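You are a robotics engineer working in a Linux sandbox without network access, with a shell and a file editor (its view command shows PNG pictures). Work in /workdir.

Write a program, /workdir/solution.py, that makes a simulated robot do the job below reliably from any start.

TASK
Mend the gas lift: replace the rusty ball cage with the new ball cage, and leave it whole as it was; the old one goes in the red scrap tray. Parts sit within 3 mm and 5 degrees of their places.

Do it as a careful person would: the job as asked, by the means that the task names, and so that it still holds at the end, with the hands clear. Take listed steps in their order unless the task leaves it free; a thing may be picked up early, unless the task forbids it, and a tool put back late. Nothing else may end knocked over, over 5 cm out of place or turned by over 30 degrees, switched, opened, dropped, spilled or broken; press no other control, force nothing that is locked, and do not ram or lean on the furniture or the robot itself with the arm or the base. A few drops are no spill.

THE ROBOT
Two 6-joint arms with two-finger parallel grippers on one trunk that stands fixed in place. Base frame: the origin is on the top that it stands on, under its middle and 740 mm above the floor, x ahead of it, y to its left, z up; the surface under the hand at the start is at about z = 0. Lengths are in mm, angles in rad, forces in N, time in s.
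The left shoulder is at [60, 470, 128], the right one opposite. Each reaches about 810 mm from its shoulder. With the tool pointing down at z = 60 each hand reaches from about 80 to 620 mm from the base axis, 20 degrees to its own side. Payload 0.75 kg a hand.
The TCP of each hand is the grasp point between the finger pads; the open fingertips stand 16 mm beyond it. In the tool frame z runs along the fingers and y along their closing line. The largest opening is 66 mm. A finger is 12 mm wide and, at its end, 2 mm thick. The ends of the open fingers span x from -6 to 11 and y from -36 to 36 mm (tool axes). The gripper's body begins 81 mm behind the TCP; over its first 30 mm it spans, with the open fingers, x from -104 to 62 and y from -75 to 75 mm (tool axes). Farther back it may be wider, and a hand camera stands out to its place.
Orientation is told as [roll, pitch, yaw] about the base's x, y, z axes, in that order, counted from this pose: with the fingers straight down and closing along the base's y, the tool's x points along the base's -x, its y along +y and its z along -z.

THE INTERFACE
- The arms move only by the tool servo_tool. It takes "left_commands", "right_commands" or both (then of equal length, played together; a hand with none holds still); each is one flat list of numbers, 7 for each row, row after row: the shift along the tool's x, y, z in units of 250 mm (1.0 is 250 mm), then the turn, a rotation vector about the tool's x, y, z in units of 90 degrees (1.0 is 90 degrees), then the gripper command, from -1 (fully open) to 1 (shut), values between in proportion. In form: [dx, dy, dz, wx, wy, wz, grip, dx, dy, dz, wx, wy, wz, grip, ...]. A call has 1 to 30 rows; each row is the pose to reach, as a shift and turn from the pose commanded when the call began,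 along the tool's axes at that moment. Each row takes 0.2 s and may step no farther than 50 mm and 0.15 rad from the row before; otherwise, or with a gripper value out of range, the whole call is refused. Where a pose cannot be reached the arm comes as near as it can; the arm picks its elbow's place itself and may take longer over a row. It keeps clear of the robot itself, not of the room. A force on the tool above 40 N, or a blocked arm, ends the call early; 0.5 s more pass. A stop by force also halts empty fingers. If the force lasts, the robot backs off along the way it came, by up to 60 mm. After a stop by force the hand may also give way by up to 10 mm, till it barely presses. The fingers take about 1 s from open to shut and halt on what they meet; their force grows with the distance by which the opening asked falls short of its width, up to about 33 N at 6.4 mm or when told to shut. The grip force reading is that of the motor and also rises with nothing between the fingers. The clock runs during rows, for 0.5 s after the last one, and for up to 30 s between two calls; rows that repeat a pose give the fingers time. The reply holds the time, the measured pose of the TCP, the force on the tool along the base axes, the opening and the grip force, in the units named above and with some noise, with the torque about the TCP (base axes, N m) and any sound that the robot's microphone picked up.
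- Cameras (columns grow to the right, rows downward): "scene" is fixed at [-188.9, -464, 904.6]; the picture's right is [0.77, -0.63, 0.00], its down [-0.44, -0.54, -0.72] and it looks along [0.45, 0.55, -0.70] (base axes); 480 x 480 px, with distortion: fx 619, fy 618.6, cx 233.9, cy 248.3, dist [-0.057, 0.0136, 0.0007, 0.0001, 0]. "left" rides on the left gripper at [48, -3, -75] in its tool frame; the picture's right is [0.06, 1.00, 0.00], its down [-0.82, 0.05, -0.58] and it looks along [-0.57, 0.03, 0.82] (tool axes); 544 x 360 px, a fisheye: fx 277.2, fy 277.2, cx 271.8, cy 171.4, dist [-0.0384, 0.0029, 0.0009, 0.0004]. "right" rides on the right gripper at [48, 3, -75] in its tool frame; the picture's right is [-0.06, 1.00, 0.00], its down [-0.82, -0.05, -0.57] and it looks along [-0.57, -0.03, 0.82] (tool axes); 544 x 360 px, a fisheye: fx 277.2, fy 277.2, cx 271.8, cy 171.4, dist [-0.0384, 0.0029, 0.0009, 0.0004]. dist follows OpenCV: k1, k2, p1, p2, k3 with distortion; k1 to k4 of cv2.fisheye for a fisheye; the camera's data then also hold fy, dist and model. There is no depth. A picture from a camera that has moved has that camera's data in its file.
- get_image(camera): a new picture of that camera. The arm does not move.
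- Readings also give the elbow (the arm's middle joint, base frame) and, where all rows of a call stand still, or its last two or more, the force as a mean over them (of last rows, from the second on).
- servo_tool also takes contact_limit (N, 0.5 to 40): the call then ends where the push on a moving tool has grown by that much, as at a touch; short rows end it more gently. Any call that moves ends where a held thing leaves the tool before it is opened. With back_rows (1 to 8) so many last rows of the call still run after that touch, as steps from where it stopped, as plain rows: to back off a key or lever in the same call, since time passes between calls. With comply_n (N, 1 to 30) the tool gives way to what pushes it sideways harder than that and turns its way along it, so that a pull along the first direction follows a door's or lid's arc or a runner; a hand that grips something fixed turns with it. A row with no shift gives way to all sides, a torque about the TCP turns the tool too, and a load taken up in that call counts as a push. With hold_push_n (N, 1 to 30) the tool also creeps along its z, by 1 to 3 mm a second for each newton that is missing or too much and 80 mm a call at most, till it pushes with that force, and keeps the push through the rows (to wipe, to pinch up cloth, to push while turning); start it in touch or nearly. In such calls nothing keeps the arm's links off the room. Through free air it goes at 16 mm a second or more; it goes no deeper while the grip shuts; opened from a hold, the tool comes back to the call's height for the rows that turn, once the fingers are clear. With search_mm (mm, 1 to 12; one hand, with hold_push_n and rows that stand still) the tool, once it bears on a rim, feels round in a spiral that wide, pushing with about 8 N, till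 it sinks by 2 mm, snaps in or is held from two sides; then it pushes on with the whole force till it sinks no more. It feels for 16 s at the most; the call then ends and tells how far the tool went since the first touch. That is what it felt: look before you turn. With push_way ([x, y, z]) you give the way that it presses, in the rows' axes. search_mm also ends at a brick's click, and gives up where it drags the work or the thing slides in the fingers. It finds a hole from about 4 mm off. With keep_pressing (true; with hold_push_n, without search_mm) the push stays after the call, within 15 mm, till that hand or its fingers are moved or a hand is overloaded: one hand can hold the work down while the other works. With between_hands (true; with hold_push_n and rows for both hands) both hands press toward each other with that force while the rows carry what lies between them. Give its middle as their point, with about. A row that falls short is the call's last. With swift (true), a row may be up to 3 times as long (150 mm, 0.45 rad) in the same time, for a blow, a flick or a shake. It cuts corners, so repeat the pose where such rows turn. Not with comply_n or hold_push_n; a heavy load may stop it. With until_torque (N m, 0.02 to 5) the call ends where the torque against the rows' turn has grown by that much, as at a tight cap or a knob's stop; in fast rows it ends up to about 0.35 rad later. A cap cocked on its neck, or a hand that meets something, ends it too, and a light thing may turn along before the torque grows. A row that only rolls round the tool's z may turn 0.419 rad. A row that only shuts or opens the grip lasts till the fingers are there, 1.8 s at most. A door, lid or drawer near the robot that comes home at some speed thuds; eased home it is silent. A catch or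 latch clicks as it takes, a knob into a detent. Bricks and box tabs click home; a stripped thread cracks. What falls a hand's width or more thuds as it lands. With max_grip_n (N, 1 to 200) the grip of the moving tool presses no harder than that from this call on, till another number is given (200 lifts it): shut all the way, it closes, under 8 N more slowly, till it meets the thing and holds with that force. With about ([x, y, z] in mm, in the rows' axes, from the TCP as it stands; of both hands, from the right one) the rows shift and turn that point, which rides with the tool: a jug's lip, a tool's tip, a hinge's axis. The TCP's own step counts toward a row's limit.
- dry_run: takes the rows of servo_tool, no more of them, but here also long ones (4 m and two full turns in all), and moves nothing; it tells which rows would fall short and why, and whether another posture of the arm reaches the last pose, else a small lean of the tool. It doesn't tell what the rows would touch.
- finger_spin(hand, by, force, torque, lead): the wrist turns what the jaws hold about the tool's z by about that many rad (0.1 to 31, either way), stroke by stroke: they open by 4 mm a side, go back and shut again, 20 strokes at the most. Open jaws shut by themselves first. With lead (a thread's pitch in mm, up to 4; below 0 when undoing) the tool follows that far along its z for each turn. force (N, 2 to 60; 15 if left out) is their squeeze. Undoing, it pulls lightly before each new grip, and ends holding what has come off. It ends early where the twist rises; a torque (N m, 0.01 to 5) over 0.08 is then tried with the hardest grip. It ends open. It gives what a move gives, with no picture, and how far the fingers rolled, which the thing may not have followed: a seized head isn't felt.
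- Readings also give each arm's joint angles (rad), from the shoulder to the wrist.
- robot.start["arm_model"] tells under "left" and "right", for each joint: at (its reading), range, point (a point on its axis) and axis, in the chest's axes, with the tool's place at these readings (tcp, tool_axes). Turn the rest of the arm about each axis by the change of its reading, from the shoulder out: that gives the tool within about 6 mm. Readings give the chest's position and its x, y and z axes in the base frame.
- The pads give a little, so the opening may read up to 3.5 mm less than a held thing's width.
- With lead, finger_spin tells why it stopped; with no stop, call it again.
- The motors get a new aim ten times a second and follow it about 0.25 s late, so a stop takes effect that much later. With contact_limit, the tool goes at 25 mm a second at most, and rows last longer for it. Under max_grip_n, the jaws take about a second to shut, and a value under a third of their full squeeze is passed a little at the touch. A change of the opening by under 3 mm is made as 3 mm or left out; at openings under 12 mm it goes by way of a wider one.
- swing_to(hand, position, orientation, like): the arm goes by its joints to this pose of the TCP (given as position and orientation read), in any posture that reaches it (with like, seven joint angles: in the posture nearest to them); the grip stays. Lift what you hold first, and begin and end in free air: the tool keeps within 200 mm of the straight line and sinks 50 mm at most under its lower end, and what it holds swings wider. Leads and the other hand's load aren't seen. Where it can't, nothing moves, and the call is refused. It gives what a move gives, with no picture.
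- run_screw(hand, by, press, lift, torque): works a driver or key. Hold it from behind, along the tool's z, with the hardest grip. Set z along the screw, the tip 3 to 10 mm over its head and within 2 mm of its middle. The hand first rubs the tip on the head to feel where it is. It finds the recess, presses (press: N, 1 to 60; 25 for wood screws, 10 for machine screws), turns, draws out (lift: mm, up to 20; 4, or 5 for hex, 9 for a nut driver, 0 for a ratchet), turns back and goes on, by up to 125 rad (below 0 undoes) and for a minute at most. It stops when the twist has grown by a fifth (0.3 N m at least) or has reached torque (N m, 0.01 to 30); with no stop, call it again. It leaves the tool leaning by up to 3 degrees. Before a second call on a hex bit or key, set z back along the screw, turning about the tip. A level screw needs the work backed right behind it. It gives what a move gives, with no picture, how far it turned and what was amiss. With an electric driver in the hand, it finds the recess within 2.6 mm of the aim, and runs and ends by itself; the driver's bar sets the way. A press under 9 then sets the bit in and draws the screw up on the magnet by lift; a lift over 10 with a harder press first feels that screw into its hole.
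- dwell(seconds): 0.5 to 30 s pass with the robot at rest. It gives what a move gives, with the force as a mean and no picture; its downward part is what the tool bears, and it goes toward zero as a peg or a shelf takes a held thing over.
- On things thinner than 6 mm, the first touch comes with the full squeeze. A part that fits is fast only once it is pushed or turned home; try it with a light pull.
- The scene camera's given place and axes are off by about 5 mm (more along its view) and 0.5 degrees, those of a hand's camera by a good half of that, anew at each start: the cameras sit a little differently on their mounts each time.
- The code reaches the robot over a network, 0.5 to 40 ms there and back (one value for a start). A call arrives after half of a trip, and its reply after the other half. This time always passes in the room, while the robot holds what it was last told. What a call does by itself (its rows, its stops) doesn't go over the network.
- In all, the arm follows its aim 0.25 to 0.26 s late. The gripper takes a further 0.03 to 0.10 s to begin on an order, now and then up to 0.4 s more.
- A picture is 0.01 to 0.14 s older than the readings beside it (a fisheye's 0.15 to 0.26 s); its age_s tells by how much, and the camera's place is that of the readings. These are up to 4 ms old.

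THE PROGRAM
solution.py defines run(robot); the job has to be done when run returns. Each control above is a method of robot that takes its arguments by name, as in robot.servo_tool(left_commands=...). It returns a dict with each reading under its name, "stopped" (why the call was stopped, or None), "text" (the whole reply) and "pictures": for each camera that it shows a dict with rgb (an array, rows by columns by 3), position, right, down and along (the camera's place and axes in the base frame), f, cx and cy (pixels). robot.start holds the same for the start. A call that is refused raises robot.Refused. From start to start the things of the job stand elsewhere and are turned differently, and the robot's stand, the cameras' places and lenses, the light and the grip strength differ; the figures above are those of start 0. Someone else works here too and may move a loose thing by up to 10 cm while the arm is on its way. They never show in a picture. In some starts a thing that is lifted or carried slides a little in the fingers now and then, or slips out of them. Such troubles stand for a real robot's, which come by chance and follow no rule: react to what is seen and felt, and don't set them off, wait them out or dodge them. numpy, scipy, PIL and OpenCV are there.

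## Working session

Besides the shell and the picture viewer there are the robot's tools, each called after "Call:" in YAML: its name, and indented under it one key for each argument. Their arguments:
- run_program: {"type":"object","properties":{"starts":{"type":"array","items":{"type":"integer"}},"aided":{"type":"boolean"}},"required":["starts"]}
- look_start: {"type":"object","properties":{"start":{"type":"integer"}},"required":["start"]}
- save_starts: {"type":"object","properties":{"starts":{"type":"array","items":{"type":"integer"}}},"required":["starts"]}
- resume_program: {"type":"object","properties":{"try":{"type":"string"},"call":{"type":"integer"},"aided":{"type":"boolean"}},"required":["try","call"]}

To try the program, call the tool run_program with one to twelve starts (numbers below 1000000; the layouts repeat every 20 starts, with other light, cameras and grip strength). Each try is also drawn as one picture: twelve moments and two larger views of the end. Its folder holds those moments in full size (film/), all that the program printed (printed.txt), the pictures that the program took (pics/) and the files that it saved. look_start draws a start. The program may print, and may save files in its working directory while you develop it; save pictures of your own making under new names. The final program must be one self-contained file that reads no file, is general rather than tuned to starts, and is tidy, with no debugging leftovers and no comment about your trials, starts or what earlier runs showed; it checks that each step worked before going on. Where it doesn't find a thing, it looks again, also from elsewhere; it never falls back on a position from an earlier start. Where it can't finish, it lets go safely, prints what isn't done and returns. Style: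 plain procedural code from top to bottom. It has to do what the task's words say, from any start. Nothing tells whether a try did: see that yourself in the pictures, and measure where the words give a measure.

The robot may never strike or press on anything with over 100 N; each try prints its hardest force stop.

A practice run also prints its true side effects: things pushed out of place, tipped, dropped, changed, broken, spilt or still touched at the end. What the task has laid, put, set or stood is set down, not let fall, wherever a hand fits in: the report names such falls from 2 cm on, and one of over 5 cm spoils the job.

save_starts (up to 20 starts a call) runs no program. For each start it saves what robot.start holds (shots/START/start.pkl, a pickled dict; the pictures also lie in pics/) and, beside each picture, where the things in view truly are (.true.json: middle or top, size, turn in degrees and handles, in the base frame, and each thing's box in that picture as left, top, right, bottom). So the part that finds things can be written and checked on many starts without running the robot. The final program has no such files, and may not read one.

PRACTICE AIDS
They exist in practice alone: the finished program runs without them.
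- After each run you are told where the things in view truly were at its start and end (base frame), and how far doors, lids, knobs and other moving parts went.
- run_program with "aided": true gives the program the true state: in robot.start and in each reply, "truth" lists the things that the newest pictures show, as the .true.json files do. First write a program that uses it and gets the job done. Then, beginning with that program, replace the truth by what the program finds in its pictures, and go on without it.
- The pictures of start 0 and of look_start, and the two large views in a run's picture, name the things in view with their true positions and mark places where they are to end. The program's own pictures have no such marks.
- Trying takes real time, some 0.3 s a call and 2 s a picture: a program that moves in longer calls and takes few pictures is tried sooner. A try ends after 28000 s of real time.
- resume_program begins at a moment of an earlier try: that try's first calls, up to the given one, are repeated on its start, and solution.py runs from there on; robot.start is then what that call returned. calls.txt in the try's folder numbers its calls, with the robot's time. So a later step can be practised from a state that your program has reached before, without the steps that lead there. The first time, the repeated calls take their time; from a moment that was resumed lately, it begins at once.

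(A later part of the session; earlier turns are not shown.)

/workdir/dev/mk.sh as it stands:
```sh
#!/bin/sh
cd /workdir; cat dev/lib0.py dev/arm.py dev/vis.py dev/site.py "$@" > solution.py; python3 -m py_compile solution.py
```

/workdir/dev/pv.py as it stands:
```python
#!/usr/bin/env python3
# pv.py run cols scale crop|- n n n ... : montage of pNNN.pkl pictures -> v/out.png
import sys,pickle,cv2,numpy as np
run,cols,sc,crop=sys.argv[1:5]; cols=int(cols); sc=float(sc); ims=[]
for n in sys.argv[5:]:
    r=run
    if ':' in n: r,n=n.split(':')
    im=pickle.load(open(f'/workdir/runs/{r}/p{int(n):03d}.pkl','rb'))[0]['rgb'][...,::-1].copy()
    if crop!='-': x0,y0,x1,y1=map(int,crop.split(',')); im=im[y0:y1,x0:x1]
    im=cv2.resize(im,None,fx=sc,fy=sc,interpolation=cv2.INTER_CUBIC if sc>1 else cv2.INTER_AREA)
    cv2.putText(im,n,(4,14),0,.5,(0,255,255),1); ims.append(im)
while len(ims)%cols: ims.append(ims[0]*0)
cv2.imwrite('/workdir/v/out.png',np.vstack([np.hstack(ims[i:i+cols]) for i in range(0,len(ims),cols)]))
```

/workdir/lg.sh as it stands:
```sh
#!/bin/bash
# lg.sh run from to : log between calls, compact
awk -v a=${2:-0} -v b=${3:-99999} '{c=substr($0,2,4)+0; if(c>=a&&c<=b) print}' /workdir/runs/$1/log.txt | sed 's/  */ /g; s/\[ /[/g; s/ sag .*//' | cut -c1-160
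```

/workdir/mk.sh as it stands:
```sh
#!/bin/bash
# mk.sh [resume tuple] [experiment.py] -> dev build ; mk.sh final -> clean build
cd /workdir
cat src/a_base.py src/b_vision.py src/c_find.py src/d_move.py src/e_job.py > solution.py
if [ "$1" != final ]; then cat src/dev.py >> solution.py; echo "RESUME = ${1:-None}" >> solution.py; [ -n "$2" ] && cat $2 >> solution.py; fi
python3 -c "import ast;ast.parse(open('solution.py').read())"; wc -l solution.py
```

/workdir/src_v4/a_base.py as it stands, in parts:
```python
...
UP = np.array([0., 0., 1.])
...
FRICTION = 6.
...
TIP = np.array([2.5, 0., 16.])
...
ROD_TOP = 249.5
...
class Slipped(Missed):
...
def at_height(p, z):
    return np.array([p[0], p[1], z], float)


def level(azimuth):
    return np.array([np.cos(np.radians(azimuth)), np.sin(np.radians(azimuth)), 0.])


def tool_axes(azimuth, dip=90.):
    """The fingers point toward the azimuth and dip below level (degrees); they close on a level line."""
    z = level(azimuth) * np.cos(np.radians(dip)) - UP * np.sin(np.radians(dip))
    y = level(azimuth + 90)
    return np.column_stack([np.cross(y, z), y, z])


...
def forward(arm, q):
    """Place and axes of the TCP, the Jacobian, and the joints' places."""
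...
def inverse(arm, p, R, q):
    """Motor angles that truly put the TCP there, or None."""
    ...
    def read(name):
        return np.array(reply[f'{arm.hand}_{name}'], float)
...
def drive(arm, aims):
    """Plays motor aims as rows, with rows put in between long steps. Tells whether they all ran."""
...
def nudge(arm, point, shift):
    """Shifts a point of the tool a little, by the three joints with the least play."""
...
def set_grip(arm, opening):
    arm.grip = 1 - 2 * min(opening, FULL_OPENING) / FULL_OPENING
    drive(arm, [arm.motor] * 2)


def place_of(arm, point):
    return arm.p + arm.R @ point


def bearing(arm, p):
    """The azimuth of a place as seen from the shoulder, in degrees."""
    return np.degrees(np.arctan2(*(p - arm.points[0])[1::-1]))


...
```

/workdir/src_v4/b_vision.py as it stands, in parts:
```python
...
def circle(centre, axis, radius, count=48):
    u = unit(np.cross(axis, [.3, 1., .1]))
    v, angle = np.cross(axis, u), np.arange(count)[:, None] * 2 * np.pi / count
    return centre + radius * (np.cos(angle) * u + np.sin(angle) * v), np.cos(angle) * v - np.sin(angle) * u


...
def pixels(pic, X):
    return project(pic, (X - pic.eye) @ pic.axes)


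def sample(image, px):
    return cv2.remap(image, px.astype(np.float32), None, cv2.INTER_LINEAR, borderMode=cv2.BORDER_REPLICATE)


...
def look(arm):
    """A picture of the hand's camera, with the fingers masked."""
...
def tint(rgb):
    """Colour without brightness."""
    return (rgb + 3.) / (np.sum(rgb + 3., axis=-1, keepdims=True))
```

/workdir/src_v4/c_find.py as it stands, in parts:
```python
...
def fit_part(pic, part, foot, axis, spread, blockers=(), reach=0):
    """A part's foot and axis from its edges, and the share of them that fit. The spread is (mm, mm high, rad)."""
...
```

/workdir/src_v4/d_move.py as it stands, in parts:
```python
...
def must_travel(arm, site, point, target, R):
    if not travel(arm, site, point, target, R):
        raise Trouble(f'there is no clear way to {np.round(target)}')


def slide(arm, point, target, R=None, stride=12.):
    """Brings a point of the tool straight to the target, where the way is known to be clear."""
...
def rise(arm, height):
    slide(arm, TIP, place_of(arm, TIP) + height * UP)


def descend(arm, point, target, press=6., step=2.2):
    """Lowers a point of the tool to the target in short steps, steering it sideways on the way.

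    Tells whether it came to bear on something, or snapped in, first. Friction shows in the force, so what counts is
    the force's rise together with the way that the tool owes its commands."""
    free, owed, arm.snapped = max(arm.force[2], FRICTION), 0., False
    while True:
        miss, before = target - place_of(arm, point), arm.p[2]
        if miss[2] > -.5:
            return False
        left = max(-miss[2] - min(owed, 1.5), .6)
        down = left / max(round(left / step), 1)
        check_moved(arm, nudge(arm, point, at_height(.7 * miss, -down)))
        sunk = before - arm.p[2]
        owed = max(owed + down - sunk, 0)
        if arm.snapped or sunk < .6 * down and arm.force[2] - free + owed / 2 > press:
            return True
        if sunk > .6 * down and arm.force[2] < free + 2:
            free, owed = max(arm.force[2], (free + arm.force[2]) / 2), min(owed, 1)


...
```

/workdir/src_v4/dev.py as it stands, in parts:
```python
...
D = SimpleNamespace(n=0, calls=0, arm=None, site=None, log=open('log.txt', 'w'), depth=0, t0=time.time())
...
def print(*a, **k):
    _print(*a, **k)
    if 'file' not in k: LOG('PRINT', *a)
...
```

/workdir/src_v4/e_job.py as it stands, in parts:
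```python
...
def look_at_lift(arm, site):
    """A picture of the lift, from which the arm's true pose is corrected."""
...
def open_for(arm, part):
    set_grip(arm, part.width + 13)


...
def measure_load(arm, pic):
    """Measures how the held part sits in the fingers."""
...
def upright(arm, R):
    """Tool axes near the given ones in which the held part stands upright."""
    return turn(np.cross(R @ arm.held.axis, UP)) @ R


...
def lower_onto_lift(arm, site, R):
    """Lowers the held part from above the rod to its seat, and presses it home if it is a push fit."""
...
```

View /workdir/runs/028_start0/film.png

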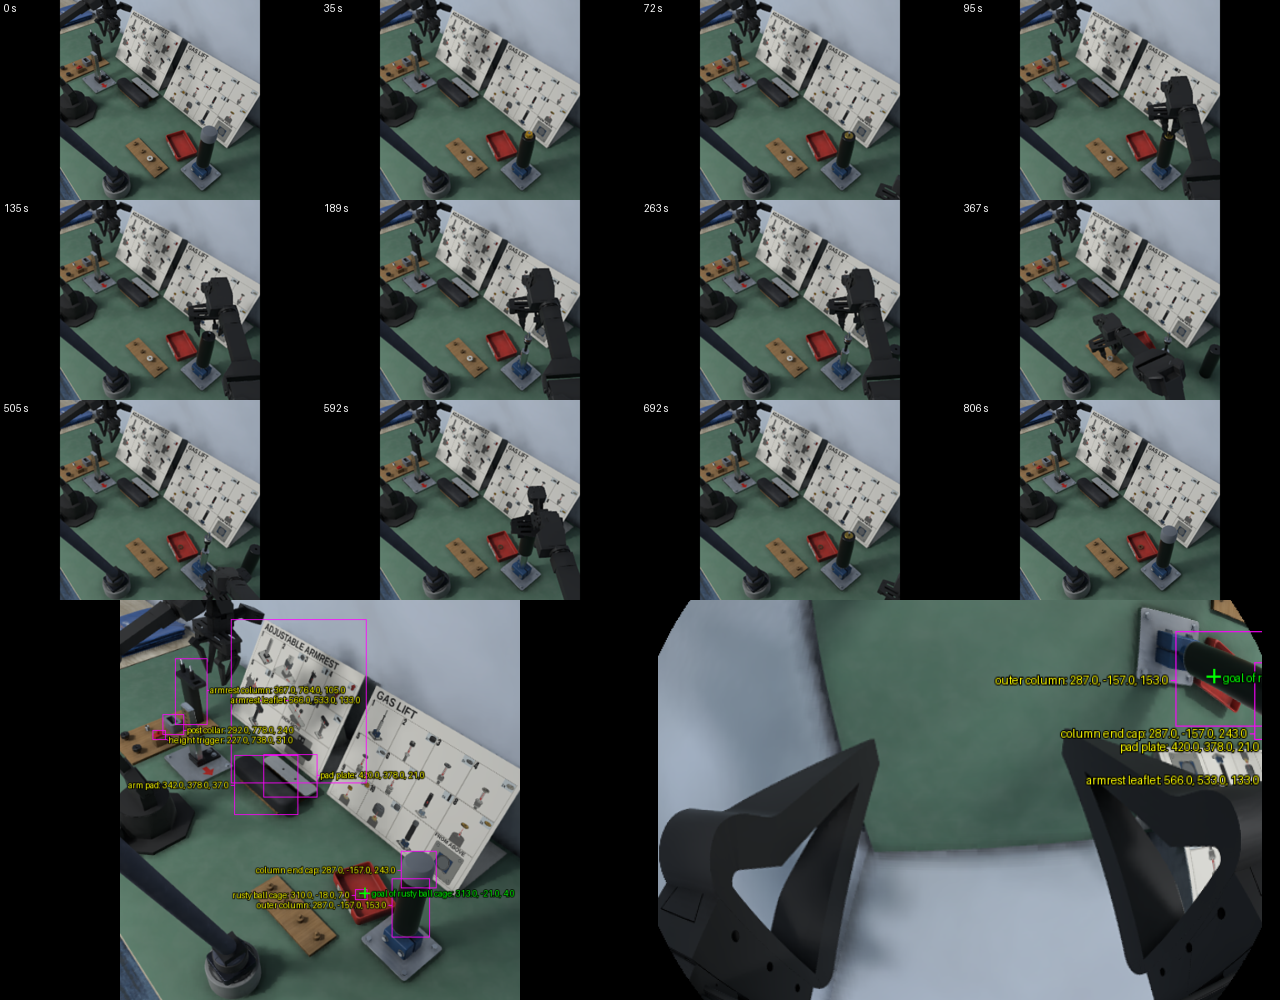

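```bash
cd /workdir && ./lg.sh 028_start0 112 144 | cut -c1-130; echo; ./lg.sh 028_start2 128 159 | grep -B6 -A3 thud | cut -c1-130
```

```text
[112 129.6] nudge [0.1 -0.0 -2.3] -> [292.3 -157.5 241.1] F [3.9 3.5 4.1] w 14.1
[113 130.4] nudge [0.1 -0.0 -2.3] -> [292.7 -157.3 238.8] F [4.2 4.8 4.1] w 14.1
[114 131.1] nudge [-0.2 -0.2 -2.3] -> [292.1 -158.2 236.1] F [3.4 4.2 4.2] w 14.1
[115 131.8] nudge [0.2 0.4 -2.3] -> [292.4 -157.7 233.7] F [3.4 5.2 4.2] w 14.1
[116 132.6] nudge [-0.0 0.1 -2.3] -> [292.3 -157.6 232.9] F [4.2 6.7 10.4] w 14.1
[116 132.6] descended True miss [-0.1 -0.0 8.9]
[117 133.3] ease tip [292.2 -157.5 233.0] F [-1.0 -2.8 -3.7]
[118 135.2] grip 63 -> 63.3 tip [292.5 -157.8 233.1] F [0.4 -0.5 0.0]
[118 135.2] FELT column -0.1 at 232.9 tip [292.5 -157.8 233.1] ()
[119 137.0] slide [292.5 -157.8 263.1] miss [-1.1 0.5 0.8] F [0.4 -0.7 -0.7]
[120 139.3] slide [292.4 -157.6 269.5] miss [-0.7 0.7 -1.8] F [2.9 4.3 4.4]
[121 141.8] slide [292.4 -157.6 189.9] miss [-0.1 -0.3 0.1] F [0.9 3.6 -0.5]
[122 141.8] look p010 tip [293.9 -155.8 185.7] w 63.3 
[122 141.8] fit_part column 0.79 [292.9 -157.9 73.7] d [0.5 -0.3 0.8] tilt [0.0 0.3]
[122 141.8] descend [292.4 -157.8 190.0] to [292.9 -157.9 178.7] () F [0.9 3.6 -0.5]
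[123 142.6] nudge [0.4 -0.1 -2.3] -> [293.7 -158.2 188.4] F [2.1 4.3 3.1] w 63.3
[124 143.4] nudge [-0.5 0.2 -2.3] -> [292.3 -157.7 186.4] F [3.6 2.1 2.4] w 63.3
[125 144.1] nudge [0.5 -0.2 -2.3] -> [293.4 -158.1 185.4] F [0.9 3.0 3.6] w 63.3
[126 144.8] nudge [-0.3 0.1 -2.6] -> [292.6 -158.2 180.9] F [2.8 3.8 2.3] w 63.3
[127 145.6] nudge [0.2 0.2 -2.0] -> [292.6 -157.8 179.3] F [2.8 3.4 3.2] w 63.3
[128 146.3] nudge [0.2 -0.1 -0.6] -> [293.7 -158.3 179.1] F [0.8 2.6 2.9] w 63.3
[128 146.3] descended False miss [0.8 -0.4 0.3]
[129 147.9] grip 0 -> 49.2 tip [294.6 -156.1 173.8] F [1.5 3.1 0.8]
[129 147.9] GRASPED column w 49.2 tip-foot [0.7 -0.6 105.2]
[130 152.2] slide [293.0 -157.8 263.5] miss [-2.3 -0.2 -0.1] F [-0.3 -1.4 -5.5]
[131 157.1] travel True [473.6 -397.1 110.0] miss [-0.4 0.5 0.3] [0.2 0.0 -0.0]
[132 157.1] look p011 tip [477.8 -396.8 211.3] w 49.2 [('outer', [470.0, -395.0, 190.0], 1), ('colum', [305.0, -469.0, 18.0], 0)]
[132 157.1] fit_part column 0.91 [474.7 -397.0 111.5] d [1.5 -0.4 1.2] tilt [0.6 -0.1]
[132 157.1] load column [55.1 -0.1 100.9] [-29.2 0.0]
[133 159.1] slide [473.6 -397.1 14.0] miss [-0.6 -1.0 -0.4] F [2.1 1.4 -1.1]
[133 159.1] descend [473.0 -398.1 13.6] to [473.6 -397.1 -12.0] () F [2.1 1.4 -1.1]
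[134 159.8] nudge [0.5 0.7 -2.1] -> [473.6 -397.5 12.7] F [3.6 1.0 -0.8] w 49.2
[135 160.5] nudge [-0.0 0.3 -2.1] -> [473.2 -397.3 8.8] F [5.8 1.5 -0.8] w 49.2
[136 161.2] nudge [0.3 0.1 -2.3] -> [472.7 -397.3 7.1] F [5.3 0.5 -1.0] w 49.2
[137 162.0] nudge [0.6 0.2 -2.3] -> [473.7 -396.3 4.7] F [3.2 2.1 -2.0] w 49.2
[138 162.7] nudge [-0.0 -0.6 -2.3] -> [473.3 -397.7 2.2] F [3.4 1.3 -0.5] w 49.2
[139 163.4] nudge [0.2 0.5 -2.3] -> [476.5 -396.8 2.0] F [6.4 0.9 1.2] w 49.2
[140 164.2] nudge [-2.0 -0.2 -2.1] -> [477.2 -396.5 1.9] F [8.8 0.1 3.1] w 49.2
[141 164.9] nudge [-2.5 -0.4 -2.1] -> [476.2 -397.3 2.0] F [9.2 0.8 5.2] w 49.2
[141 164.9] descended True miss [2.6 -0.3 14.0]
[142 165.6] ease tip [473.5 -397.8 101.9] F [-1.6 -0.2 -2.9]
[143 165.6] TEXT ['heard: thud']
[143 166.7] grip 63 -> 63.3 tip [473.6 -397.9 102.1] F [-2.4 0.3 -2.3]
[144 169.3] slide [473.6 -397.9 181.6] miss [-0.0 -1.1 4.9] F [-2.2 -1.4 -4.6]
[144 169.3] ===== fibre washer park real 203

[153 176.8] nudge [-0.4 0.1 -2.2] -> [473.4 -397.2 7.0] F [3.7 -1.3 -0.3] w 49.6
[154 177.5] nudge [0.2 -0.0 -2.2] -> [474.0 -396.6 4.0] F [3.8 0.0 -0.9] w 49.6
[155 178.2] nudge [-0.3 -0.4 -2.3] -> [474.5 -396.4 2.8] F [2.7 0.8 1.8] w 49.6
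[156 179.1] nudge [-0.6 -0.5 -2.3] -> [477.8 -396.0 2.5] F [6.0 1.9 5.0] w 49.6
[156 179.1] descended True miss [4.2 1.1 14.5]
[157 179.8] ease tip [473.6 -397.5 101.7] F [-2.3 0.6 -1.4]
[158 179.8] TEXT ['heard: thud']
[158 182.0] grip 63 -> 62.6 tip [473.6 -397.8 101.6] F [-0.2 0.8 -1.9]
[159 184.5] slide [473.6 -397.8 181.1] miss [1.5 -0.6 1.7] F [-2.9 -1.4 -4.8]
[159 184.5] ===== fibre washer park real 219
```

```bash
cd /workdir && ./lg.sh 028_start2 39 52 | cut -c1-130; echo; ./lg.sh 028_start2 612 650 | cut -c1-130
```

```text
[39 43.2] slide [310.8 -470.5 62.1] miss [-0.4 0.5 0.8] F [-3.0 -1.0 -2.4]
[39 43.2] ===== clip park real 52
[40 44.5] grip 35 -> 34.8 tip [310.8 -470.1 63.2] F [-3.9 0.3 -0.2]
[41 50.1] travel True [293.6 -87.5 263.5] miss [-2.4 -2.6 4.2] [0.6 -0.8 -0.1]
[42 50.1] look p005 tip [291.2 -90.1 267.7] w 34.8 
[42 50.1] fit_lift 0.66 moves tip by [0.4 -0.9 -2.5] off [0.1 -0.1 0.2 -1.5 -1.0 0.9] [293.4 -87.7]
[43 51.3] grip 14 -> 13.8 tip [292.1 -91.3 264.9] F [-3.0 -6.1 -2.0]
[43 51.3] descend [292.1 -91.3 264.9] to [293.4 -87.7 239.0] (6.0,) F [-3.0 -6.1 -2.0]
[44 52.0] nudge [0.9 2.5 -2.2] -> [292.6 -90.5 262.4] F [-3.6 -8.3 -3.8] w 13.8
[45 52.9] nudge [0.5 2.0 -2.1] -> [292.8 -87.7 261.9] F [-2.1 -3.9 -0.9] w 13.8
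[46 53.6] nudge [0.4 -0.0 -2.1] -> [293.3 -86.1 261.7] F [1.0 3.0 5.4] w 13.8
[46 53.6] descended True miss [-0.0 1.6 22.7]
[47 54.3] ease tip [292.9 -85.9 261.5] F [-2.9 -5.6 -2.0]
[48 55.4] grip 35 -> 34.8 tip [292.6 -85.5 261.1] F [-4.9 -8.8 -5.7]
[48 55.4] FELT clip 13.7 at 261.7 tip [292.6 -85.5 261.1] ()
[48 55.4] descend [292.6 -85.5 261.1] to [293.4 -87.7 253.7] () F [-4.9 -8.8 -5.7]
[49 56.1] nudge [0.6 -1.5 -2.5] -> [292.9 -87.1 258.1] F [1.5 4.3 5.1] w 34.8
[50 56.8] nudge [0.4 -0.4 -2.2] -> [294.3 -87.3 255.9] F [1.1 3.2 4.7] w 34.8
[51 57.5] nudge [-0.6 -0.3 -2.2] -> [293.5 -87.1 255.0] F [-1.8 -3.4 -0.4] w 34.8
[52 58.3] nudge [-0.1 -0.5 -0.6] -> [292.3 -87.9 255.0] F [-1.7 -1.3 0.5] w 34.8

[612 654.2] nudge [0.7 -0.3 -2.2] -> [293.1 -87.1 270.8] F [-2.3 -3.5 0.0] w 25.9
[613 654.9] nudge [-0.3 0.2 -2.2] -> [292.9 -87.1 268.7] F [2.8 4.6 5.5] w 25.9
[614 655.6] nudge [-0.2 0.2 -2.2] -> [293.3 -86.6 266.2] F [2.5 3.8 5.9] w 25.9
[615 656.3] nudge [-0.4 -0.2 -2.2] -> [292.9 -86.8 261.2] F [2.5 3.5 2.8] w 25.9
[616 657.1] nudge [-0.2 -0.0 -2.2] -> [292.2 -86.4 260.4] F [3.6 5.3 5.6] w 25.9
[617 657.8] nudge [0.3 -0.3 -2.2] -> [292.2 -86.4 260.3] F [1.9 3.4 3.7] w 25.9
[618 658.5] nudge [0.4 -0.3 -2.2] -> [293.3 -87.3 258.3] F [1.3 2.6 3.7] w 25.9
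[619 659.2] nudge [-0.5 0.3 -2.2] -> [293.1 -87.2 257.2] F [1.2 2.7 4.6] w 25.9
[620 660.2] nudge [-0.3 0.3 -2.3] -> [291.5 -87.1 253.2] F [0.8 2.8 2.6] w 25.9
[621 661.0] nudge [0.8 0.2 -2.2] -> [292.1 -86.6 252.3] F [1.5 4.8 4.8] w 25.9
[622 661.7] nudge [0.4 -0.1 -2.3] -> [292.6 -86.5 250.7] F [2.4 4.3 4.4] w 25.9
[623 662.4] nudge [0.0 -0.2 -2.2] -> [293.5 -86.8 246.6] F [1.7 4.9 5.4] w 25.9
[624 663.3] nudge [-0.6 -0.0 -2.3] -> [293.2 -87.0 242.7] F [-1.5 -4.3 -2.9] w 25.9
[625 664.0] nudge [-0.4 0.1 -2.1] -> [293.0 -86.9 242.7] F [2.1 1.1 2.5] w 25.9
[626 664.8] nudge [-0.3 0.0 -2.2] -> [292.9 -87.4 239.2] F [3.8 4.6 4.1] w 25.9
[627 665.5] nudge [-0.2 0.4 -2.1] -> [293.0 -87.3 237.8] F [3.2 4.3 4.6] w 25.9
[628 666.2] nudge [-0.2 0.3 -2.1] -> [293.2 -87.1 235.0] F [3.0 5.4 5.0] w 25.9
[629 666.9] nudge [-0.3 0.2 -2.1] -> [292.8 -87.2 233.3] F [1.1 1.5 4.4] w 25.9
[630 667.6] nudge [-0.1 0.2 -2.1] -> [292.7 -87.0 232.6] F [5.3 6.8 11.5] w 25.7
[630 667.6] descended True miss [-0.0 -0.2 6.6]
[631 668.4] ease tip [292.8 -86.7 233.1] F [6.2 10.3 15.4]
[632 669.5] grip 41 -> 40.1 tip [296.5 -89.4 233.3] F [4.4 2.4 8.1]
[633 671.2] slide [296.5 -89.4 263.5] miss [-2.3 -2.3 4.2] F [-4.7 -7.1 -7.3]
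[634 672.1] grip 41 -> 40.6 tip [294.2 -91.7 268.0] F [-3.0 -7.1 -6.4]
[635 673.4] travel True [292.7 -86.8 263.5] miss [-1.9 1.3 -3.1] [-0.4 0.4 0.1]
[636 673.4] look p047 tip [290.8 -85.5 260.4] w 40.6 
[636 673.4] fit_lift 0.71 moves tip by [-0.5 0.3 -0.0] off [0.2 0.0 -0.1 -1.4 -1.0 2.0] [292.6 -86.7]
[637 674.9] slide [292.6 -86.7 250.0] miss [0.3 -0.3 -2.8] F [3.1 6.5 4.5]
[638 676.2] grip 14 -> 13.6 tip [293.3 -87.2 245.6] F [4.9 8.6 5.8]
[638 676.2] descend [293.3 -87.2 245.6] to [292.6 -86.7 228.0] (6,) F [4.9 8.6 5.8]
[639 676.9] nudge [-0.6 0.3 -2.2] -> [293.2 -86.6 244.4] F [4.8 8.0 5.8] w 13.6
[640 677.6] nudge [-0.4 -0.1 -2.2] -> [291.4 -86.4 243.0] F [0.3 -1.8 -2.6] w 13.6
[641 678.3] nudge [0.8 -0.2 -2.3] -> [291.9 -86.7 243.0] F [0.7 1.1 0.2] w 13.6
[642 679.0] nudge [0.4 -0.0 -2.2] -> [292.2 -86.5 243.1] F [3.7 6.1 5.3] w 13.6
[642 679.0] descended True miss [-0.3 0.3 15.1]
[643 679.9] ease tip [292.0 -86.6 243.8] F [1.3 1.2 -1.4]
[644 681.2] grip 41 -> 40.6 tip [292.2 -86.1 243.7] F [4.5 7.0 5.1]
[644 681.2] FELT brass washer 6.1 at 243.1 tip [292.2 -86.1 243.7] (6,)
[645 682.7] slide [292.6 -86.7 263.5] miss [-1.4 -1.8 6.9] F [-6.2 -10.7 -8.1]
[645 682.7] PRINT brass washer: the lift's top is 6.1 mm off; trying again
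[646 683.6] grip 41 -> 40.6 tip [291.2 -88.6 270.8] F [-6.0 -9.5 -8.8]
[647 685.0] travel True [292.6 -86.7 263.5] miss [-0.3 0.4 -0.8] [0.1 -0.2 -0.0]
[648 685.0] look p048 tip [292.2 -86.3 262.7] w 40.6 
[648 685.0] fit_lift 0.70 moves tip by [-0.4 0.2 -0.0] off [0.3 -0.1 0.1 -1.3 -1.2 2.1] [292.6 -86.9]
[649 686.6] slide [292.6 -86.9 250.0] miss [-0.1 1.6 -4.0] F [2.1 4.3 1.9]
[650 687.7] grip 14 -> 13.6 tip [292.6 -85.4 246.0] F [4.5 8.6 5.4]
[650 687.7] descend [292.6 -85.4 246.0] to [292.6 -86.9 228.0] (6.0,) F [4.5 8.6 5.4]
```

```bash
cd /workdir && python3 - <<'E'
def sub(path,a,b):
    s=open(path).read(); assert s.count(a)==1,(path,a,s.count(a)); open(path,'w').write(s.replace(a,b))
d='src/d_move.py'
sub(d,"free, owed, arm.snapped = max(arm.force[2], FRICTION), 0., False","free, owed, arm.snapped = [max(arm.force[2], FRICTION)], 0., False")
sub(d,'''        owed = max(owed + down - sunk, 0)
        if arm.snapped or sunk < .6 * down and arm.force[2] - free + owed / 2 > press:
            return True
        if sunk > .6 * down and arm.force[2] < free + 2:
            free, owed = max(arm.force[2], (free + arm.force[2]) / 2), min(owed, 1)
''','''        owed, push = max(owed + down - sunk, 0), arm.force[2] - max(free[-5:])
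        if arm.snapped or sunk < .6 * down and push + owed / 2 > press:
            return True
        if sunk > .6 * down and push < 2:
            free, owed = free + [arm.force[2]], min(owed, 1)
''')
E
cat > dev/x2.py <<'E'
def experiment(arm, site):
    part = site.parts['column']
    az = bearing(arm, site.centre)
    for variant in ['plain', 'rising', 'soft', 'wait', 'jerk', 'plain']:
        above = at_height(site.centre, ROD_TOP + 20)
        open_for(arm, part)
        must_travel(arm, site, TIP, above, tool_axes(az))
        look_at_lift(arm, site)
        R = tool_axes(az, 60); foot = at_height(site.centre, part.seat)
        slide(arm, part.point, above, R)
        slide(arm, part.point, foot + (part.hold + 12) * UP, R)
        foot = fit_part(look(arm), part, foot, UP, (4, 3, .005), reach=16)[0]
        descend(arm, part.point, foot + part.hold * UP)
        part.foot, part.axis = arm.R.T @ (at_height(place_of(arm, part.point), foot[2]) - arm.p), arm.R.T @ UP
        if variant == 'rising':
            arm.grip = 1.
            slide(arm, part.point, place_of(arm, part.point) + 8 * UP, None, 1.2)
        elif variant == 'soft':
            set_grip(arm, 47.)
        else:
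            set_grip(arm, 0)
        arm.held = part
        if variant == 'wait':
            rise(arm, 10); arm.robot.dwell(seconds=20)
        if variant == 'jerk':
            rise(arm, 10)
            q = arm.motor; q2 = inverse(arm, forward(arm, q + arm.offset)[0] + 8 * UP, arm.R, q)
            drive(arm, [q2, q, q2, q, q2, q])
        slide(arm, part.foot, at_height(place_of(arm, part.foot), ROD_TOP + 14), R)
        set_grip(arm, 0)
        site.stack.remove(part)
        above = at_height(site.centre, ROD_TOP + 22)
        must_travel(arm, site, part.foot, above - 110 * (level(az) + level(az + 90)), R)
        pic = look_at_lift(arm, site)
        colours = tint(sample(pic.rgb, pixels(pic, circle(at_height(site.centre, 228), UP, 8)[0])[None])[0])
        print(variant, 'p', D.n, 'red share', np.round(np.mean(colours[:, 0] > .42), 2), 'w', arm.width)
        measure_load(arm, pic)
        R = upright(arm, R)
        slide(arm, part.foot, above, R)
        lower_onto_lift(arm, site, R)
        site.stack.append(part)
        slide(arm, TIP, at_height(place_of(arm, TIP), ROD_TOP + 14))
E
./mk.sh "('028_start0',105,3,4)" dev/x2.py
```

```text
1225 solution.py
```

Call:
resume_program:
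  try: "028_start0"
  call: 105
  aided: true

```text
start 0: the program ran to its end; ended at 517 s after 351 calls; force stops 0; side effects: none; picture: runs/029_start0/film.png
truly, at the start (base frame, mm): new ball cage middle [167.0, 12.0, 22.0], turned -90.0 degrees; outer column middle [287.0, -157.0, 153.0], turned -90.0 degrees; column end cap middle [287.0, -157.0, 243.0], turned -90.0 degrees; red scrap tray top [313.0, -16.0, 4.0], turned -108.0 degrees; arm pad middle [342.0, 378.0, 37.0], turned -90.0 degrees; pad plate middle [420.0, 378.0, 21.0], turned -90.0 degrees; armrest leaflet middle [566.0, 533.0, 133.0], turned -90.0 degrees; armrest column middle [367.0, 764.0, 105.0], turned -90.0 degrees; height trigger middle [227.0, 738.0, 31.0], turned -90.0 degrees; post collar middle [292.0, 778.0, 24.0], turned -90.0 degrees
truly, at the end (base frame, mm): new ball cage middle [167.0, 12.0, 22.0], turned -90.0 degrees; outer column middle [288.0, -157.0, 153.0], turned -81.0 degrees; brass washer middle [268.0, -336.0, 2.0], turned -111.0 degrees; red scrap tray top [313.0, -16.0, 4.0], turned -108.0 degrees; arm pad middle [342.0, 378.0, 37.0], turned -90.0 degrees; scrap tray middle [313.0, -16.0, 14.0], turned -108.0 degrees; pad plate middle [420.0, 378.0, 21.0], turned -90.0 degrees; armrest leaflet middle [566.0, 533.0, 133.0], turned -90.0 degrees; armrest column middle [367.0, 764.0, 105.0], turned -90.0 degrees; gas lift leaflet middle [556.0, 63.0, 133.0], turned -90.0 degrees; height trigger middle [227.0, 738.0, 31.0], turned -90.0 degrees; post collar middle [292.0, 778.0, 24.0], turned -90.0 degrees
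plain p 11 red share 0.0 w 49.2
rising p 14 red share 0.85 w 48.5
soft p 17 red share 0.88 w 48.1
wait p 20 red share 0.88 w 48.1
jerk p 23 red share 0.0 w 48.1
plain p 26 red share 0.85 w 48.1
```

```bash
cd /workdir && python3 dev/pv.py 029_start0 3 1.6 270,0,544,200 11 14 17 20 23 26; grep -E "TEXT|STOP|PRINT|grip (0|47)" runs/029_start0/log.txt | cut -c1-140
```

```text
[ 117  135.0] grip 0 -> 49.2 tip [ 294.1 -155.9  173.5] F [2.5 3.5 2.3]
[ 119  140.3] grip 0 -> 49.2 tip [ 293.6 -155.1  362.2] F [ -1.0  -3.8 -10.2]
[ 121  143.1] PRINT plain p 11 red share 0.0 w 49.2
[ 178  203.6] grip 0 -> 48.5 tip [ 294.1 -155.6  364.8] F [-2.6 -3.7 -9.9]
[ 180  206.3] PRINT rising p 14 red share 0.85 w 48.5
[ 236  261.9] grip 47.0 -> 48.5 tip [ 294.3 -153.6  175.0] F [2.9 3.3 3.0]
[ 238  267.4] grip 0 -> 48.1 tip [ 295.0 -150.0  362.9] F [-0.4 -0.7 -6.6]
[ 240  270.1] PRINT soft p 17 red share 0.88 w 48.1
[ 293  322.9] grip 0 -> 48.1 tip [ 294.3 -154.1  174.1] F [3.0 5.1 4.0]
[ 297  350.0] grip 0 -> 48.1 tip [ 293.7 -152.0  363.8] F [-0.8 -2.2 -6.7]
[ 299  352.8] PRINT wait p 20 red share 0.88 w 48.1
[ 354  406.9] grip 0 -> 48.1 tip [ 293.6 -154.5  172.7] F [0.2 0.4 1.3]
[ 358  415.2] grip 0 -> 48.1 tip [ 293.4 -153.0  362.9] F [-2.6 -3.5 -9.4]
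[ 360  418.0] PRINT jerk p 23 red share 0.0 w 48.1
[ 414  471.5] grip 0 -> 48.1 tip [ 293.4 -153.7  172.7] F [-0.2  1.6  0.1]
[ 416  476.8] grip 0 -> 48.1 tip [ 293.7 -151.0  363.5] F [ -2.8  -3.7 -10.8]
[ 418  479.5] PRINT plain p 26 red share 0.85 w 48.1
```

View /workdir/v/out.png

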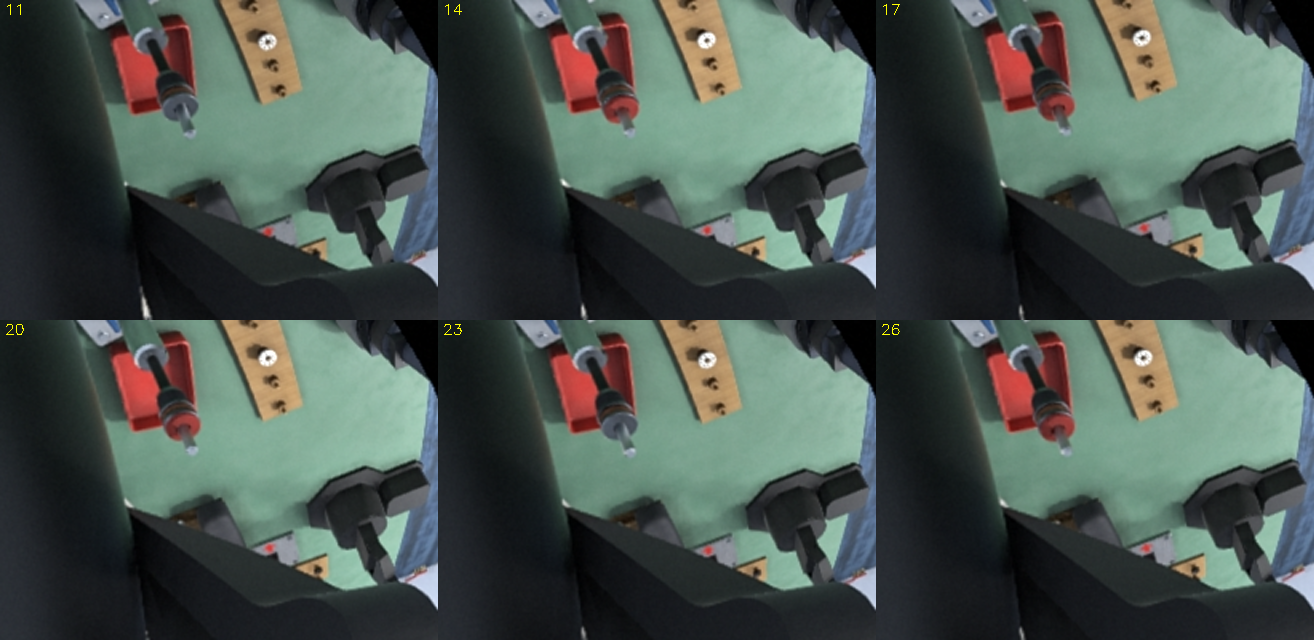

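```bash
cd /workdir && sed -i "s/for variant in .*/for variant in ['rising', 'soft'] * 4:/" dev/x2.py && ./mk.sh "('028_start2',120,3,4)" dev/x2.py
```

```text
1225 solution.py
```

Call:
resume_program:
  try: "028_start2"
  call: 120
  aided: true

```text
start 2: the program crashed; ended at 705 s after 554 calls; force stops 0; side effects: lift column is still touched; picture: runs/030_start2/film.png
truly, at the start (base frame, mm): new ball cage middle [167.0, 83.0, 22.0], turned -90.0 degrees; outer column middle [287.0, -87.0, 153.0], turned -90.0 degrees; column end cap middle [287.0, -86.0, 243.0], turned -90.0 degrees; red scrap tray top [287.0, 102.0, 4.0], turned -59.0 degrees; arm pad middle [342.0, 449.0, 37.0], turned -90.0 degrees; pad plate middle [420.0, 449.0, 21.0], turned -90.0 degrees; armrest leaflet middle [566.0, 604.0, 133.0], turned -90.0 degrees; armrest column middle [367.0, 835.0, 105.0], turned -90.0 degrees
truly, at the end (base frame, mm): rubber bumper middle [288.0, -86.0, 206.0], turned -91.0 degrees; new ball cage middle [167.0, 83.0, 22.0], turned -90.0 degrees; outer column middle [284.0, -88.0, 343.0], turned -77.0 degrees; brass washer middle [267.0, -336.0, 2.0], turned -117.0 degrees; column end cap middle [304.0, -468.0, 18.0], turned -148.0 degrees; red scrap tray top [287.0, 102.0, 4.0], turned -59.0 degrees; arm pad middle [342.0, 449.0, 37.0], turned -90.0 degrees; pad plate middle [420.0, 449.0, 21.0], turned -90.0 degrees; armrest leaflet middle [566.0, 604.0, 133.0], turned -90.0 degrees; gas lift leaflet middle [520.0, 73.0, 133.0], turned -93.0 degrees; scrap tray middle [287.0, 102.0, 14.0], turned -59.0 degrees; armrest column middle [367.0, 835.0, 105.0], turned -90.0 degrees
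rising p 12 red share 0.02 w 49.6
soft p 15 red share 0.0 w 49.5
rising p 18 red share 0.0 w 49.4
soft p 21 red share 0.0 w 49.0
rising p 24 red share 0.0 w 48.1
soft p 27 red share 0.0 w 48.3
rising p 30 red share 0.0 w 48.1
soft p 33 red share 0.0 w 48.3
Traceback (most recent call last):
  File "solution.py", line 1178, in run
    if 'experiment' in globals(): return experiment(arm, site)
                                         ~~~~~~~~~~^^^^^^^^^^^
  File "solution.py", line 1223, in experiment
    lower_onto_lift(arm, site, R)
    ~~~~~~~~~~~~~~~^^^^^^^^^^^^^^
  File "solution.py", line 1026, in lower_onto_lift
    raise Missed('it does not go down to its seat')
<run_path>.Missed: it does not go down to its seat
```

```bash
cd /workdir && python3 dev/pv.py 030_start2 4 1.2 270,0,544,200 12 15 18 21 24 27 30 33; grep -E "TEXT|STOP|PRINT|grip (0|47)|load|descended True" runs/030_start2/log.txt | sed 's/  */ /g' | cut -c1-120; ./lg.sh 030_start2 515 560 | cut -c1-110
```

```text
[ 136 157.4] grip 0 -> 49.6 tip [294.1 -84.0 361.7] F [ 2.9 4.1 -0.1]
[ 138 160.2] PRINT rising p 12 red share 0.02 w 49.6
[ 138 160.2] load column [ 55.1 -1.0 101.5] [-28.9 0.5]
[ 175 193.8] descended True miss [ 1.0 -0.5 7.5]
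[ 192 214.3] grip 47.0 -> 49.8 tip [294.9 -85.8 174.4] F [1.3 4.6 4.1]
[ 194 219.7] grip 0 -> 49.5 tip [295.1 -82.8 362.9] F [1.6 3.2 0.8]
[ 196 222.5] PRINT soft p 15 red share 0.0 w 49.5
[ 196 222.5] load column [ 55.7 -1.2 101.2] [-29.0 0.6]
[ 231 254.6] descended True miss [ 0.7 -0.3 9.6]
[ 251 281.1] grip 0 -> 49.4 tip [291.3 -84.4 361.3] F [-1.7 -1.6 -6.9]
[ 253 283.8] PRINT rising p 18 red share 0.0 w 49.4
[ 253 283.8] load column [ 54.4 -1.6 101.3] [-28.5 0.8]
[ 284 313.4] descended True miss [ 0.7 0.3 31.9]
[ 292 319.7] descended True miss [ 1.8 -0.8 31.7]
[ 308 331.8] descended True miss [0.2 0.3 7.6]
[ 326 352.7] grip 47.0 -> 49.3 tip [293.6 -83.3 175.1] F [0.8 1.7 1.1]
[ 328 358.4] grip 0 -> 49.0 tip [295.4 -79.7 362.4] F [ 2.0 2.3 -0.8]
[ 330 361.1] PRINT soft p 21 red share 0.0 w 49.0
[ 330 361.1] load column [ 57.1 -1.1 100.6] [-29.7 0.6]
[ 367 394.5] descended True miss [1.0 0.6 7.2]
[ 386 420.6] grip 0 -> 48.1 tip [290.5 -82.0 363.8] F [ -1.9 -4.8 -10.1]
[ 388 423.4] PRINT rising p 24 red share 0.0 w 48.1
[ 388 423.4] load column [ 56.1 -1.4 101.1] [-29.0 0.7]
[ 425 457.0] descended True miss [ 0.6 -0.6 7.2]
[ 441 476.2] grip 47.0 -> 48.6 tip [290.4 -81.9 174.9] F [0.7 1.5 3.7]
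[ 443 481.5] grip 0 -> 48.3 tip [290.0 -80.4 361.6] F [-0.3 -1.0 -5.6]
[ 445 484.2] PRINT soft p 27 red share 0.0 w 48.3
[ 445 484.2] load column [ 54.7 -1.2 101.7] [-28.8 0.6]
[ 478 514.8] descended True miss [ 0.2 -0.4 11.3]
[ 497 541.6] grip 0 -> 48.1 tip [289.3 -81.7 362.5] F [-0.4 -0.1 -5.0]
[ 499 544.3] PRINT rising p 30 red share 0.0 w 48.1
[ 499 544.3] load column [ 55.8 -1.4 101.9] [-29.3 0.7]
[ 536 577.8] descended True miss [ 0.5 -0.2 10.0]
[ 553 597.0] grip 47.0 -> 48.6 tip [289.7 -81.2 174.0] F [1.7 3.4 5.4]
[ 555 602.3] grip 0 -> 48.3 tip [289.2 -81.1 364.0] F [-4.3 -3.8 -9.9]
[ 557 605.0] PRINT soft p 33 red share 0.0 w 48.3
[ 557 605.0] load column [ 54.4 -1.6 100.8] [-28.8 0.8]
[ 599 642.4] descended True miss [ 0.4 -0.5 12.2]
[ 615 655.1] descended True miss [ 1.3 -1.2 11.9]
[ 636 671.2] descended True miss [-0.0 0.2 12.0]
[ 641 675.8] descended True miss [ 0.5 0.3 36.3]
[ 658 688.6] descended True miss [ 1.4 -0.8 11.9]
[ 673 700.4] descended True miss [-0.5 0.4 12.2]
[515 561.4] nudge [-0.5 0.6 -2.5] -> [287.8 -82.1 149.6] F [4.3 6.2 0.1] w 48.1
[516 562.1] nudge [0.1 -0.5 -2.6] -> [288.1 -83.3 146.8] F [3.5 6.6 0.5] w 48.1
[517 562.8] nudge [-0.1 0.3 -2.8] -> [288.2 -83.4 144.5] F [3.7 4.8 1.2] w 48.1
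[518 563.5] nudge [-0.2 0.4 -0.6] -> [288.3 -83.3 144.2] F [4.5 4.3 0.8] w 48.1
[519 564.2] nudge [-0.2 0.3 -0.6] -> [288.2 -83.4 144.1] F [2.3 3.7 2.8] w 48.1
[520 565.0] nudge [-0.1 0.3 -0.6] -> [288.2 -83.3 144.0] F [4.1 2.6 0.8] w 48.1
[521 565.8] nudge [-0.2 0.3 -0.6] -> [288.4 -82.9 143.2] F [4.1 3.5 0.9] w 48.1
[521 565.8] descended False miss [0.4 -0.1 0.2]
[522 567.7] slide [288.0 -82.9 207.0] miss [0.9 -0.5 2.7] F [1.7 3.0 0.6]
[522 567.7] descend [288.8 -83.4 209.7] to [288.0 -82.9 171.0] (7,) F [1.7 3.0 0.6]
[523 568.4] nudge [-0.6 0.4 -2.2] -> [288.7 -83.3 208.3] F [2.7 2.8 0.0] w 48.1
[524 569.1] nudge [-0.5 0.3 -2.2] -> [288.5 -83.5 207.1] F [3.0 1.6 0.4] w 48.1
[525 569.9] nudge [-0.3 0.4 -2.2] -> [287.9 -83.5 202.6] F [3.0 3.5 0.3] w 48.1
[526 570.6] nudge [0.0 0.5 -2.3] -> [287.6 -83.4 200.3] F [3.6 2.7 0.8] w 48.1
[527 571.3] nudge [0.3 0.4 -2.3] -> [288.1 -83.0 198.1] F [2.6 1.1 0.2] w 48.1
[528 572.0] nudge [-0.1 0.1 -2.3] -> [288.2 -83.3 195.2] F [3.1 2.9 0.4] w 48.1
[529 572.7] nudge [-0.1 0.3 -2.2] -> [287.9 -83.2 193.4] F [3.0 3.7 0.9] w 48.1
[530 573.5] nudge [0.1 0.2 -2.2] -> [287.8 -83.2 189.7] F [3.0 3.2 0.9] w 48.1
[531 574.2] nudge [0.1 0.2 -2.1] -> [287.8 -83.1 188.8] F [3.3 2.2 0.6] w 48.1
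[532 574.9] nudge [0.2 0.1 -2.1] -> [288.2 -83.0 186.9] F [1.7 0.9 0.3] w 48.1
[533 575.6] nudge [-0.2 0.1 -2.1] -> [288.1 -83.1 186.1] F [0.4 1.7 1.3] w 48.1
[534 576.3] nudge [-0.1 0.2 -2.3] -> [288.3 -83.2 182.9] F [1.3 0.3 1.0] w 48.1
[535 577.0] nudge [-0.2 0.2 -2.2] -> [288.3 -83.0 181.9] F [1.7 -1.7 2.4] w 48.1
[536 577.8] nudge [-0.2 0.1 -2.3] -> [288.5 -83.1 181.0] F [0.7 -3.6 6.9] w 48.1
[536 577.8] descended True miss [0.5 -0.2 10.0]
[537 578.5] ease tip [289.5 -81.3 177.1] F [-3.7 -1.4 -3.2]
[538 579.6] grip 63 -> 63.1 tip [290.0 -81.6 177.5] F [-0.7 -0.6 -2.2]
[539 582.3] slide [290.0 -81.6 263.5] miss [-0.3 -0.5 9.1] F [-3.4 -3.7 -4.8]
[540 583.2] grip 63 -> 63.1 tip [289.7 -82.1 273.0] F [-2.0 -2.8 -4.4]
[541 585.8] travel True [288.0 -82.9 269.5] miss [-0.6 -0.3 3.8] [0.5 -0.4 0.1]
[542 585.8] look p031 tip [287.3 -83.2 273.3] w 63.1 
[542 585.8] fit_lift 0.71 moves tip by [0.6 0.2 0.6] off [1.0 0.1 -0.3 -1.4 -0.9 1.7] [287.9 -82.8]
[543 588.2] slide [288.0 -82.9 269.5] miss [0.1 1.0 0.2] F [3.1 4.8 4.2]
[544 590.7] slide [287.9 -82.8 190.0] miss [0.5 -0.9 2.0] F [2.1 3.9 3.5]
[545 590.7] look p032 tip [289.7 -81.5 187.7] w 63.1 
[545 590.7] fit_part column 0.74 [288.9 -82.9 73.8] d [1.0 -0.1 0.8] tilt [-0.1 0.3]
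[545 590.7] descend [288.4 -83.7 192.0] to [288.9 -82.9 178.8] () F [2.1 3.9 3.5]
[546 591.5] nudge [0.4 0.5 -2.2] -> [288.5 -83.3 192.1] F [-0.4 2.5 2.0] w 63.1
[547 592.2] nudge [0.3 0.2 -2.4] -> [289.4 -82.3 189.2] F [1.6 3.2 3.2] w 63.1
[548 592.9] nudge [-0.3 -0.4 -2.4] -> [289.1 -82.9 186.5] F [2.4 4.0 2.8] w 63.1
[549 593.7] nudge [-0.2 -0.0 -2.4] -> [288.9 -82.3 185.9] F [1.8 2.0 3.4] w 63.1
[550 594.5] nudge [-0.0 -0.5 -1.9] -> [288.8 -83.2 183.9] F [1.1 3.4 3.9] w 63.1
[551 595.2] nudge [0.0 0.1 -2.0] -> [289.0 -83.2 182.8] F [1.1 3.3 3.9] w 63.1
[552 595.9] nudge [-0.1 0.2 -2.5] -> [288.1 -83.3 178.6] F [1.8 3.2 2.4] w 63.1
[552 595.9] descended False miss [-0.8 -0.3 -0.2]
[553 597.0] grip 47.0 -> 48.6 tip [289.7 -81.2 174.0] F [1.7 3.4 5.4]
[554 601.4] slide [288.5 -83.5 263.5] miss [-3.2 -2.8 -0.0] F [-1.3 -1.6 -4.6]
[555 602.3] grip 0 -> 48.3 tip [289.2 -81.1 364.0] F [-4.3 -3.8 -9.9]
[556 605.0] travel True [324.6 -234.0 271.5] miss [1.0 0.3 -0.4] [-0.2 0.1 0.1]
[557 605.0] look p033 tip [328.4 -228.5 371.5] w 48.3 [('outer', [325.0, -234.0, 350.0], 1), ('colum', [304.0,
[557 605.0] fit_lift 0.69 moves tip by [-1.1 0.6 -1.2] off [1.1 0.2 -0.2 -1.3 -0.7 2.9] [287.2 -82.3]
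[557 605.0] PRINT soft p 33 red share 0.0 w 48.3
[557 605.0] fit_part column 0.86 [325.6 -230.9 270.9] d [2.7 1.9 1.0] tilt [0.4 0.7]
[557 605.0] load column [54.4 -1.6 100.8] [-28.8 0.8]
[558 608.9] slide [287.9 -82.8 271.5] miss [-3.9 -2.1 -3.2] F [0.2 0.1 -2.9]
[559 610.7] slide [287.2 -82.3 241.0] miss [1.7 0.2 -3.2] F [3.2 7.1 2.9]
[559 610.7] descend [289.0 -82.2 237.8] to [287.2 -82.3 220.0] (7,) F [3.2 7.1 2.9]
[560 611.6] nudge [-1.2 -0.1 -2.2] -> [288.1 -81.5 234.6] F [3.4 5.5 0.4] w 48.1
```

View /workdir/v/out.png

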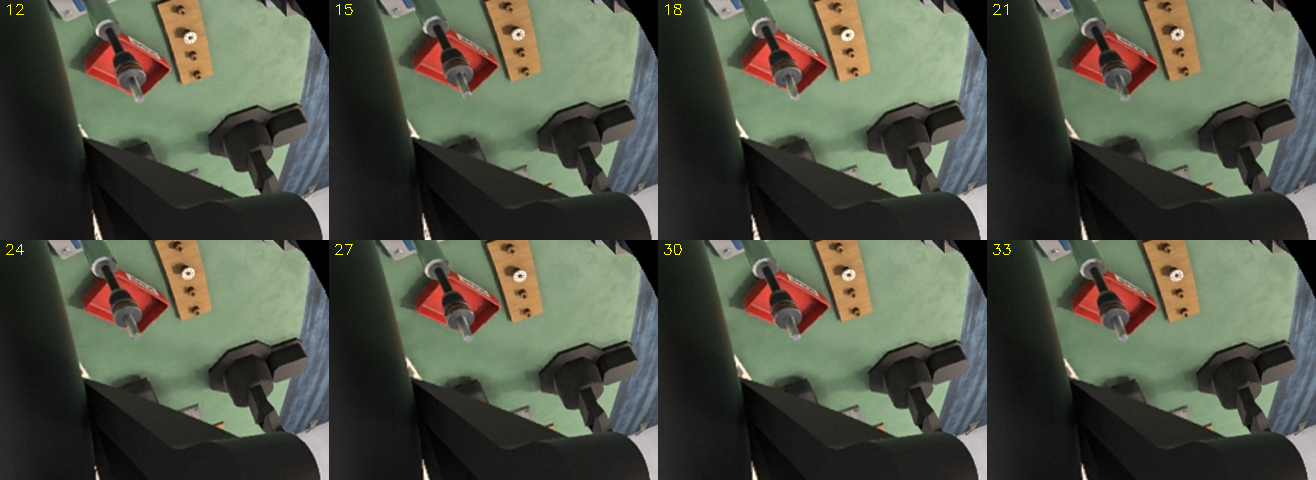

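```bash
cd /workdir && python3 - <<'E'
s=open('/workdir/dev/x2.py').read()
s=s.replace("['rising', 'soft'] * 4","['h135', 'h80', 'twist', 'aside', 'creep', 'h135', 'h80']")
s=s.replace("        above = at_height(site.centre, ROD_TOP + 20)\n","        above = at_height(site.centre, ROD_TOP + 20); part.hold = {'h135': 135, 'h80': 85}.get(variant, 105)\n")
s=s.replace("descend(arm, part.point, foot + part.hold * UP)","descend(arm, part.point, foot + part.hold * UP + 3.5 * (variant == 'aside') * level(az + 90))")
s=s.replace("        if variant == 'wait':","""        if variant == 'twist':
            slide(arm, part.point, place_of(arm, part.point) + UP, tool_axes(az + 15, 60))
            slide(arm, part.point, place_of(arm, part.point) + 2 * UP, tool_axes(az, 60))
        if variant == 'creep':
            for k in range(12): nudge(arm, part.point, .7 * UP)
        if variant == 'wait':""")
open('/workdir/dev/x2.py','w').write(s)
E
./mk.sh "('028_start2',120,3,4)" dev/x2.py
```

```text
1230 solution.py
```

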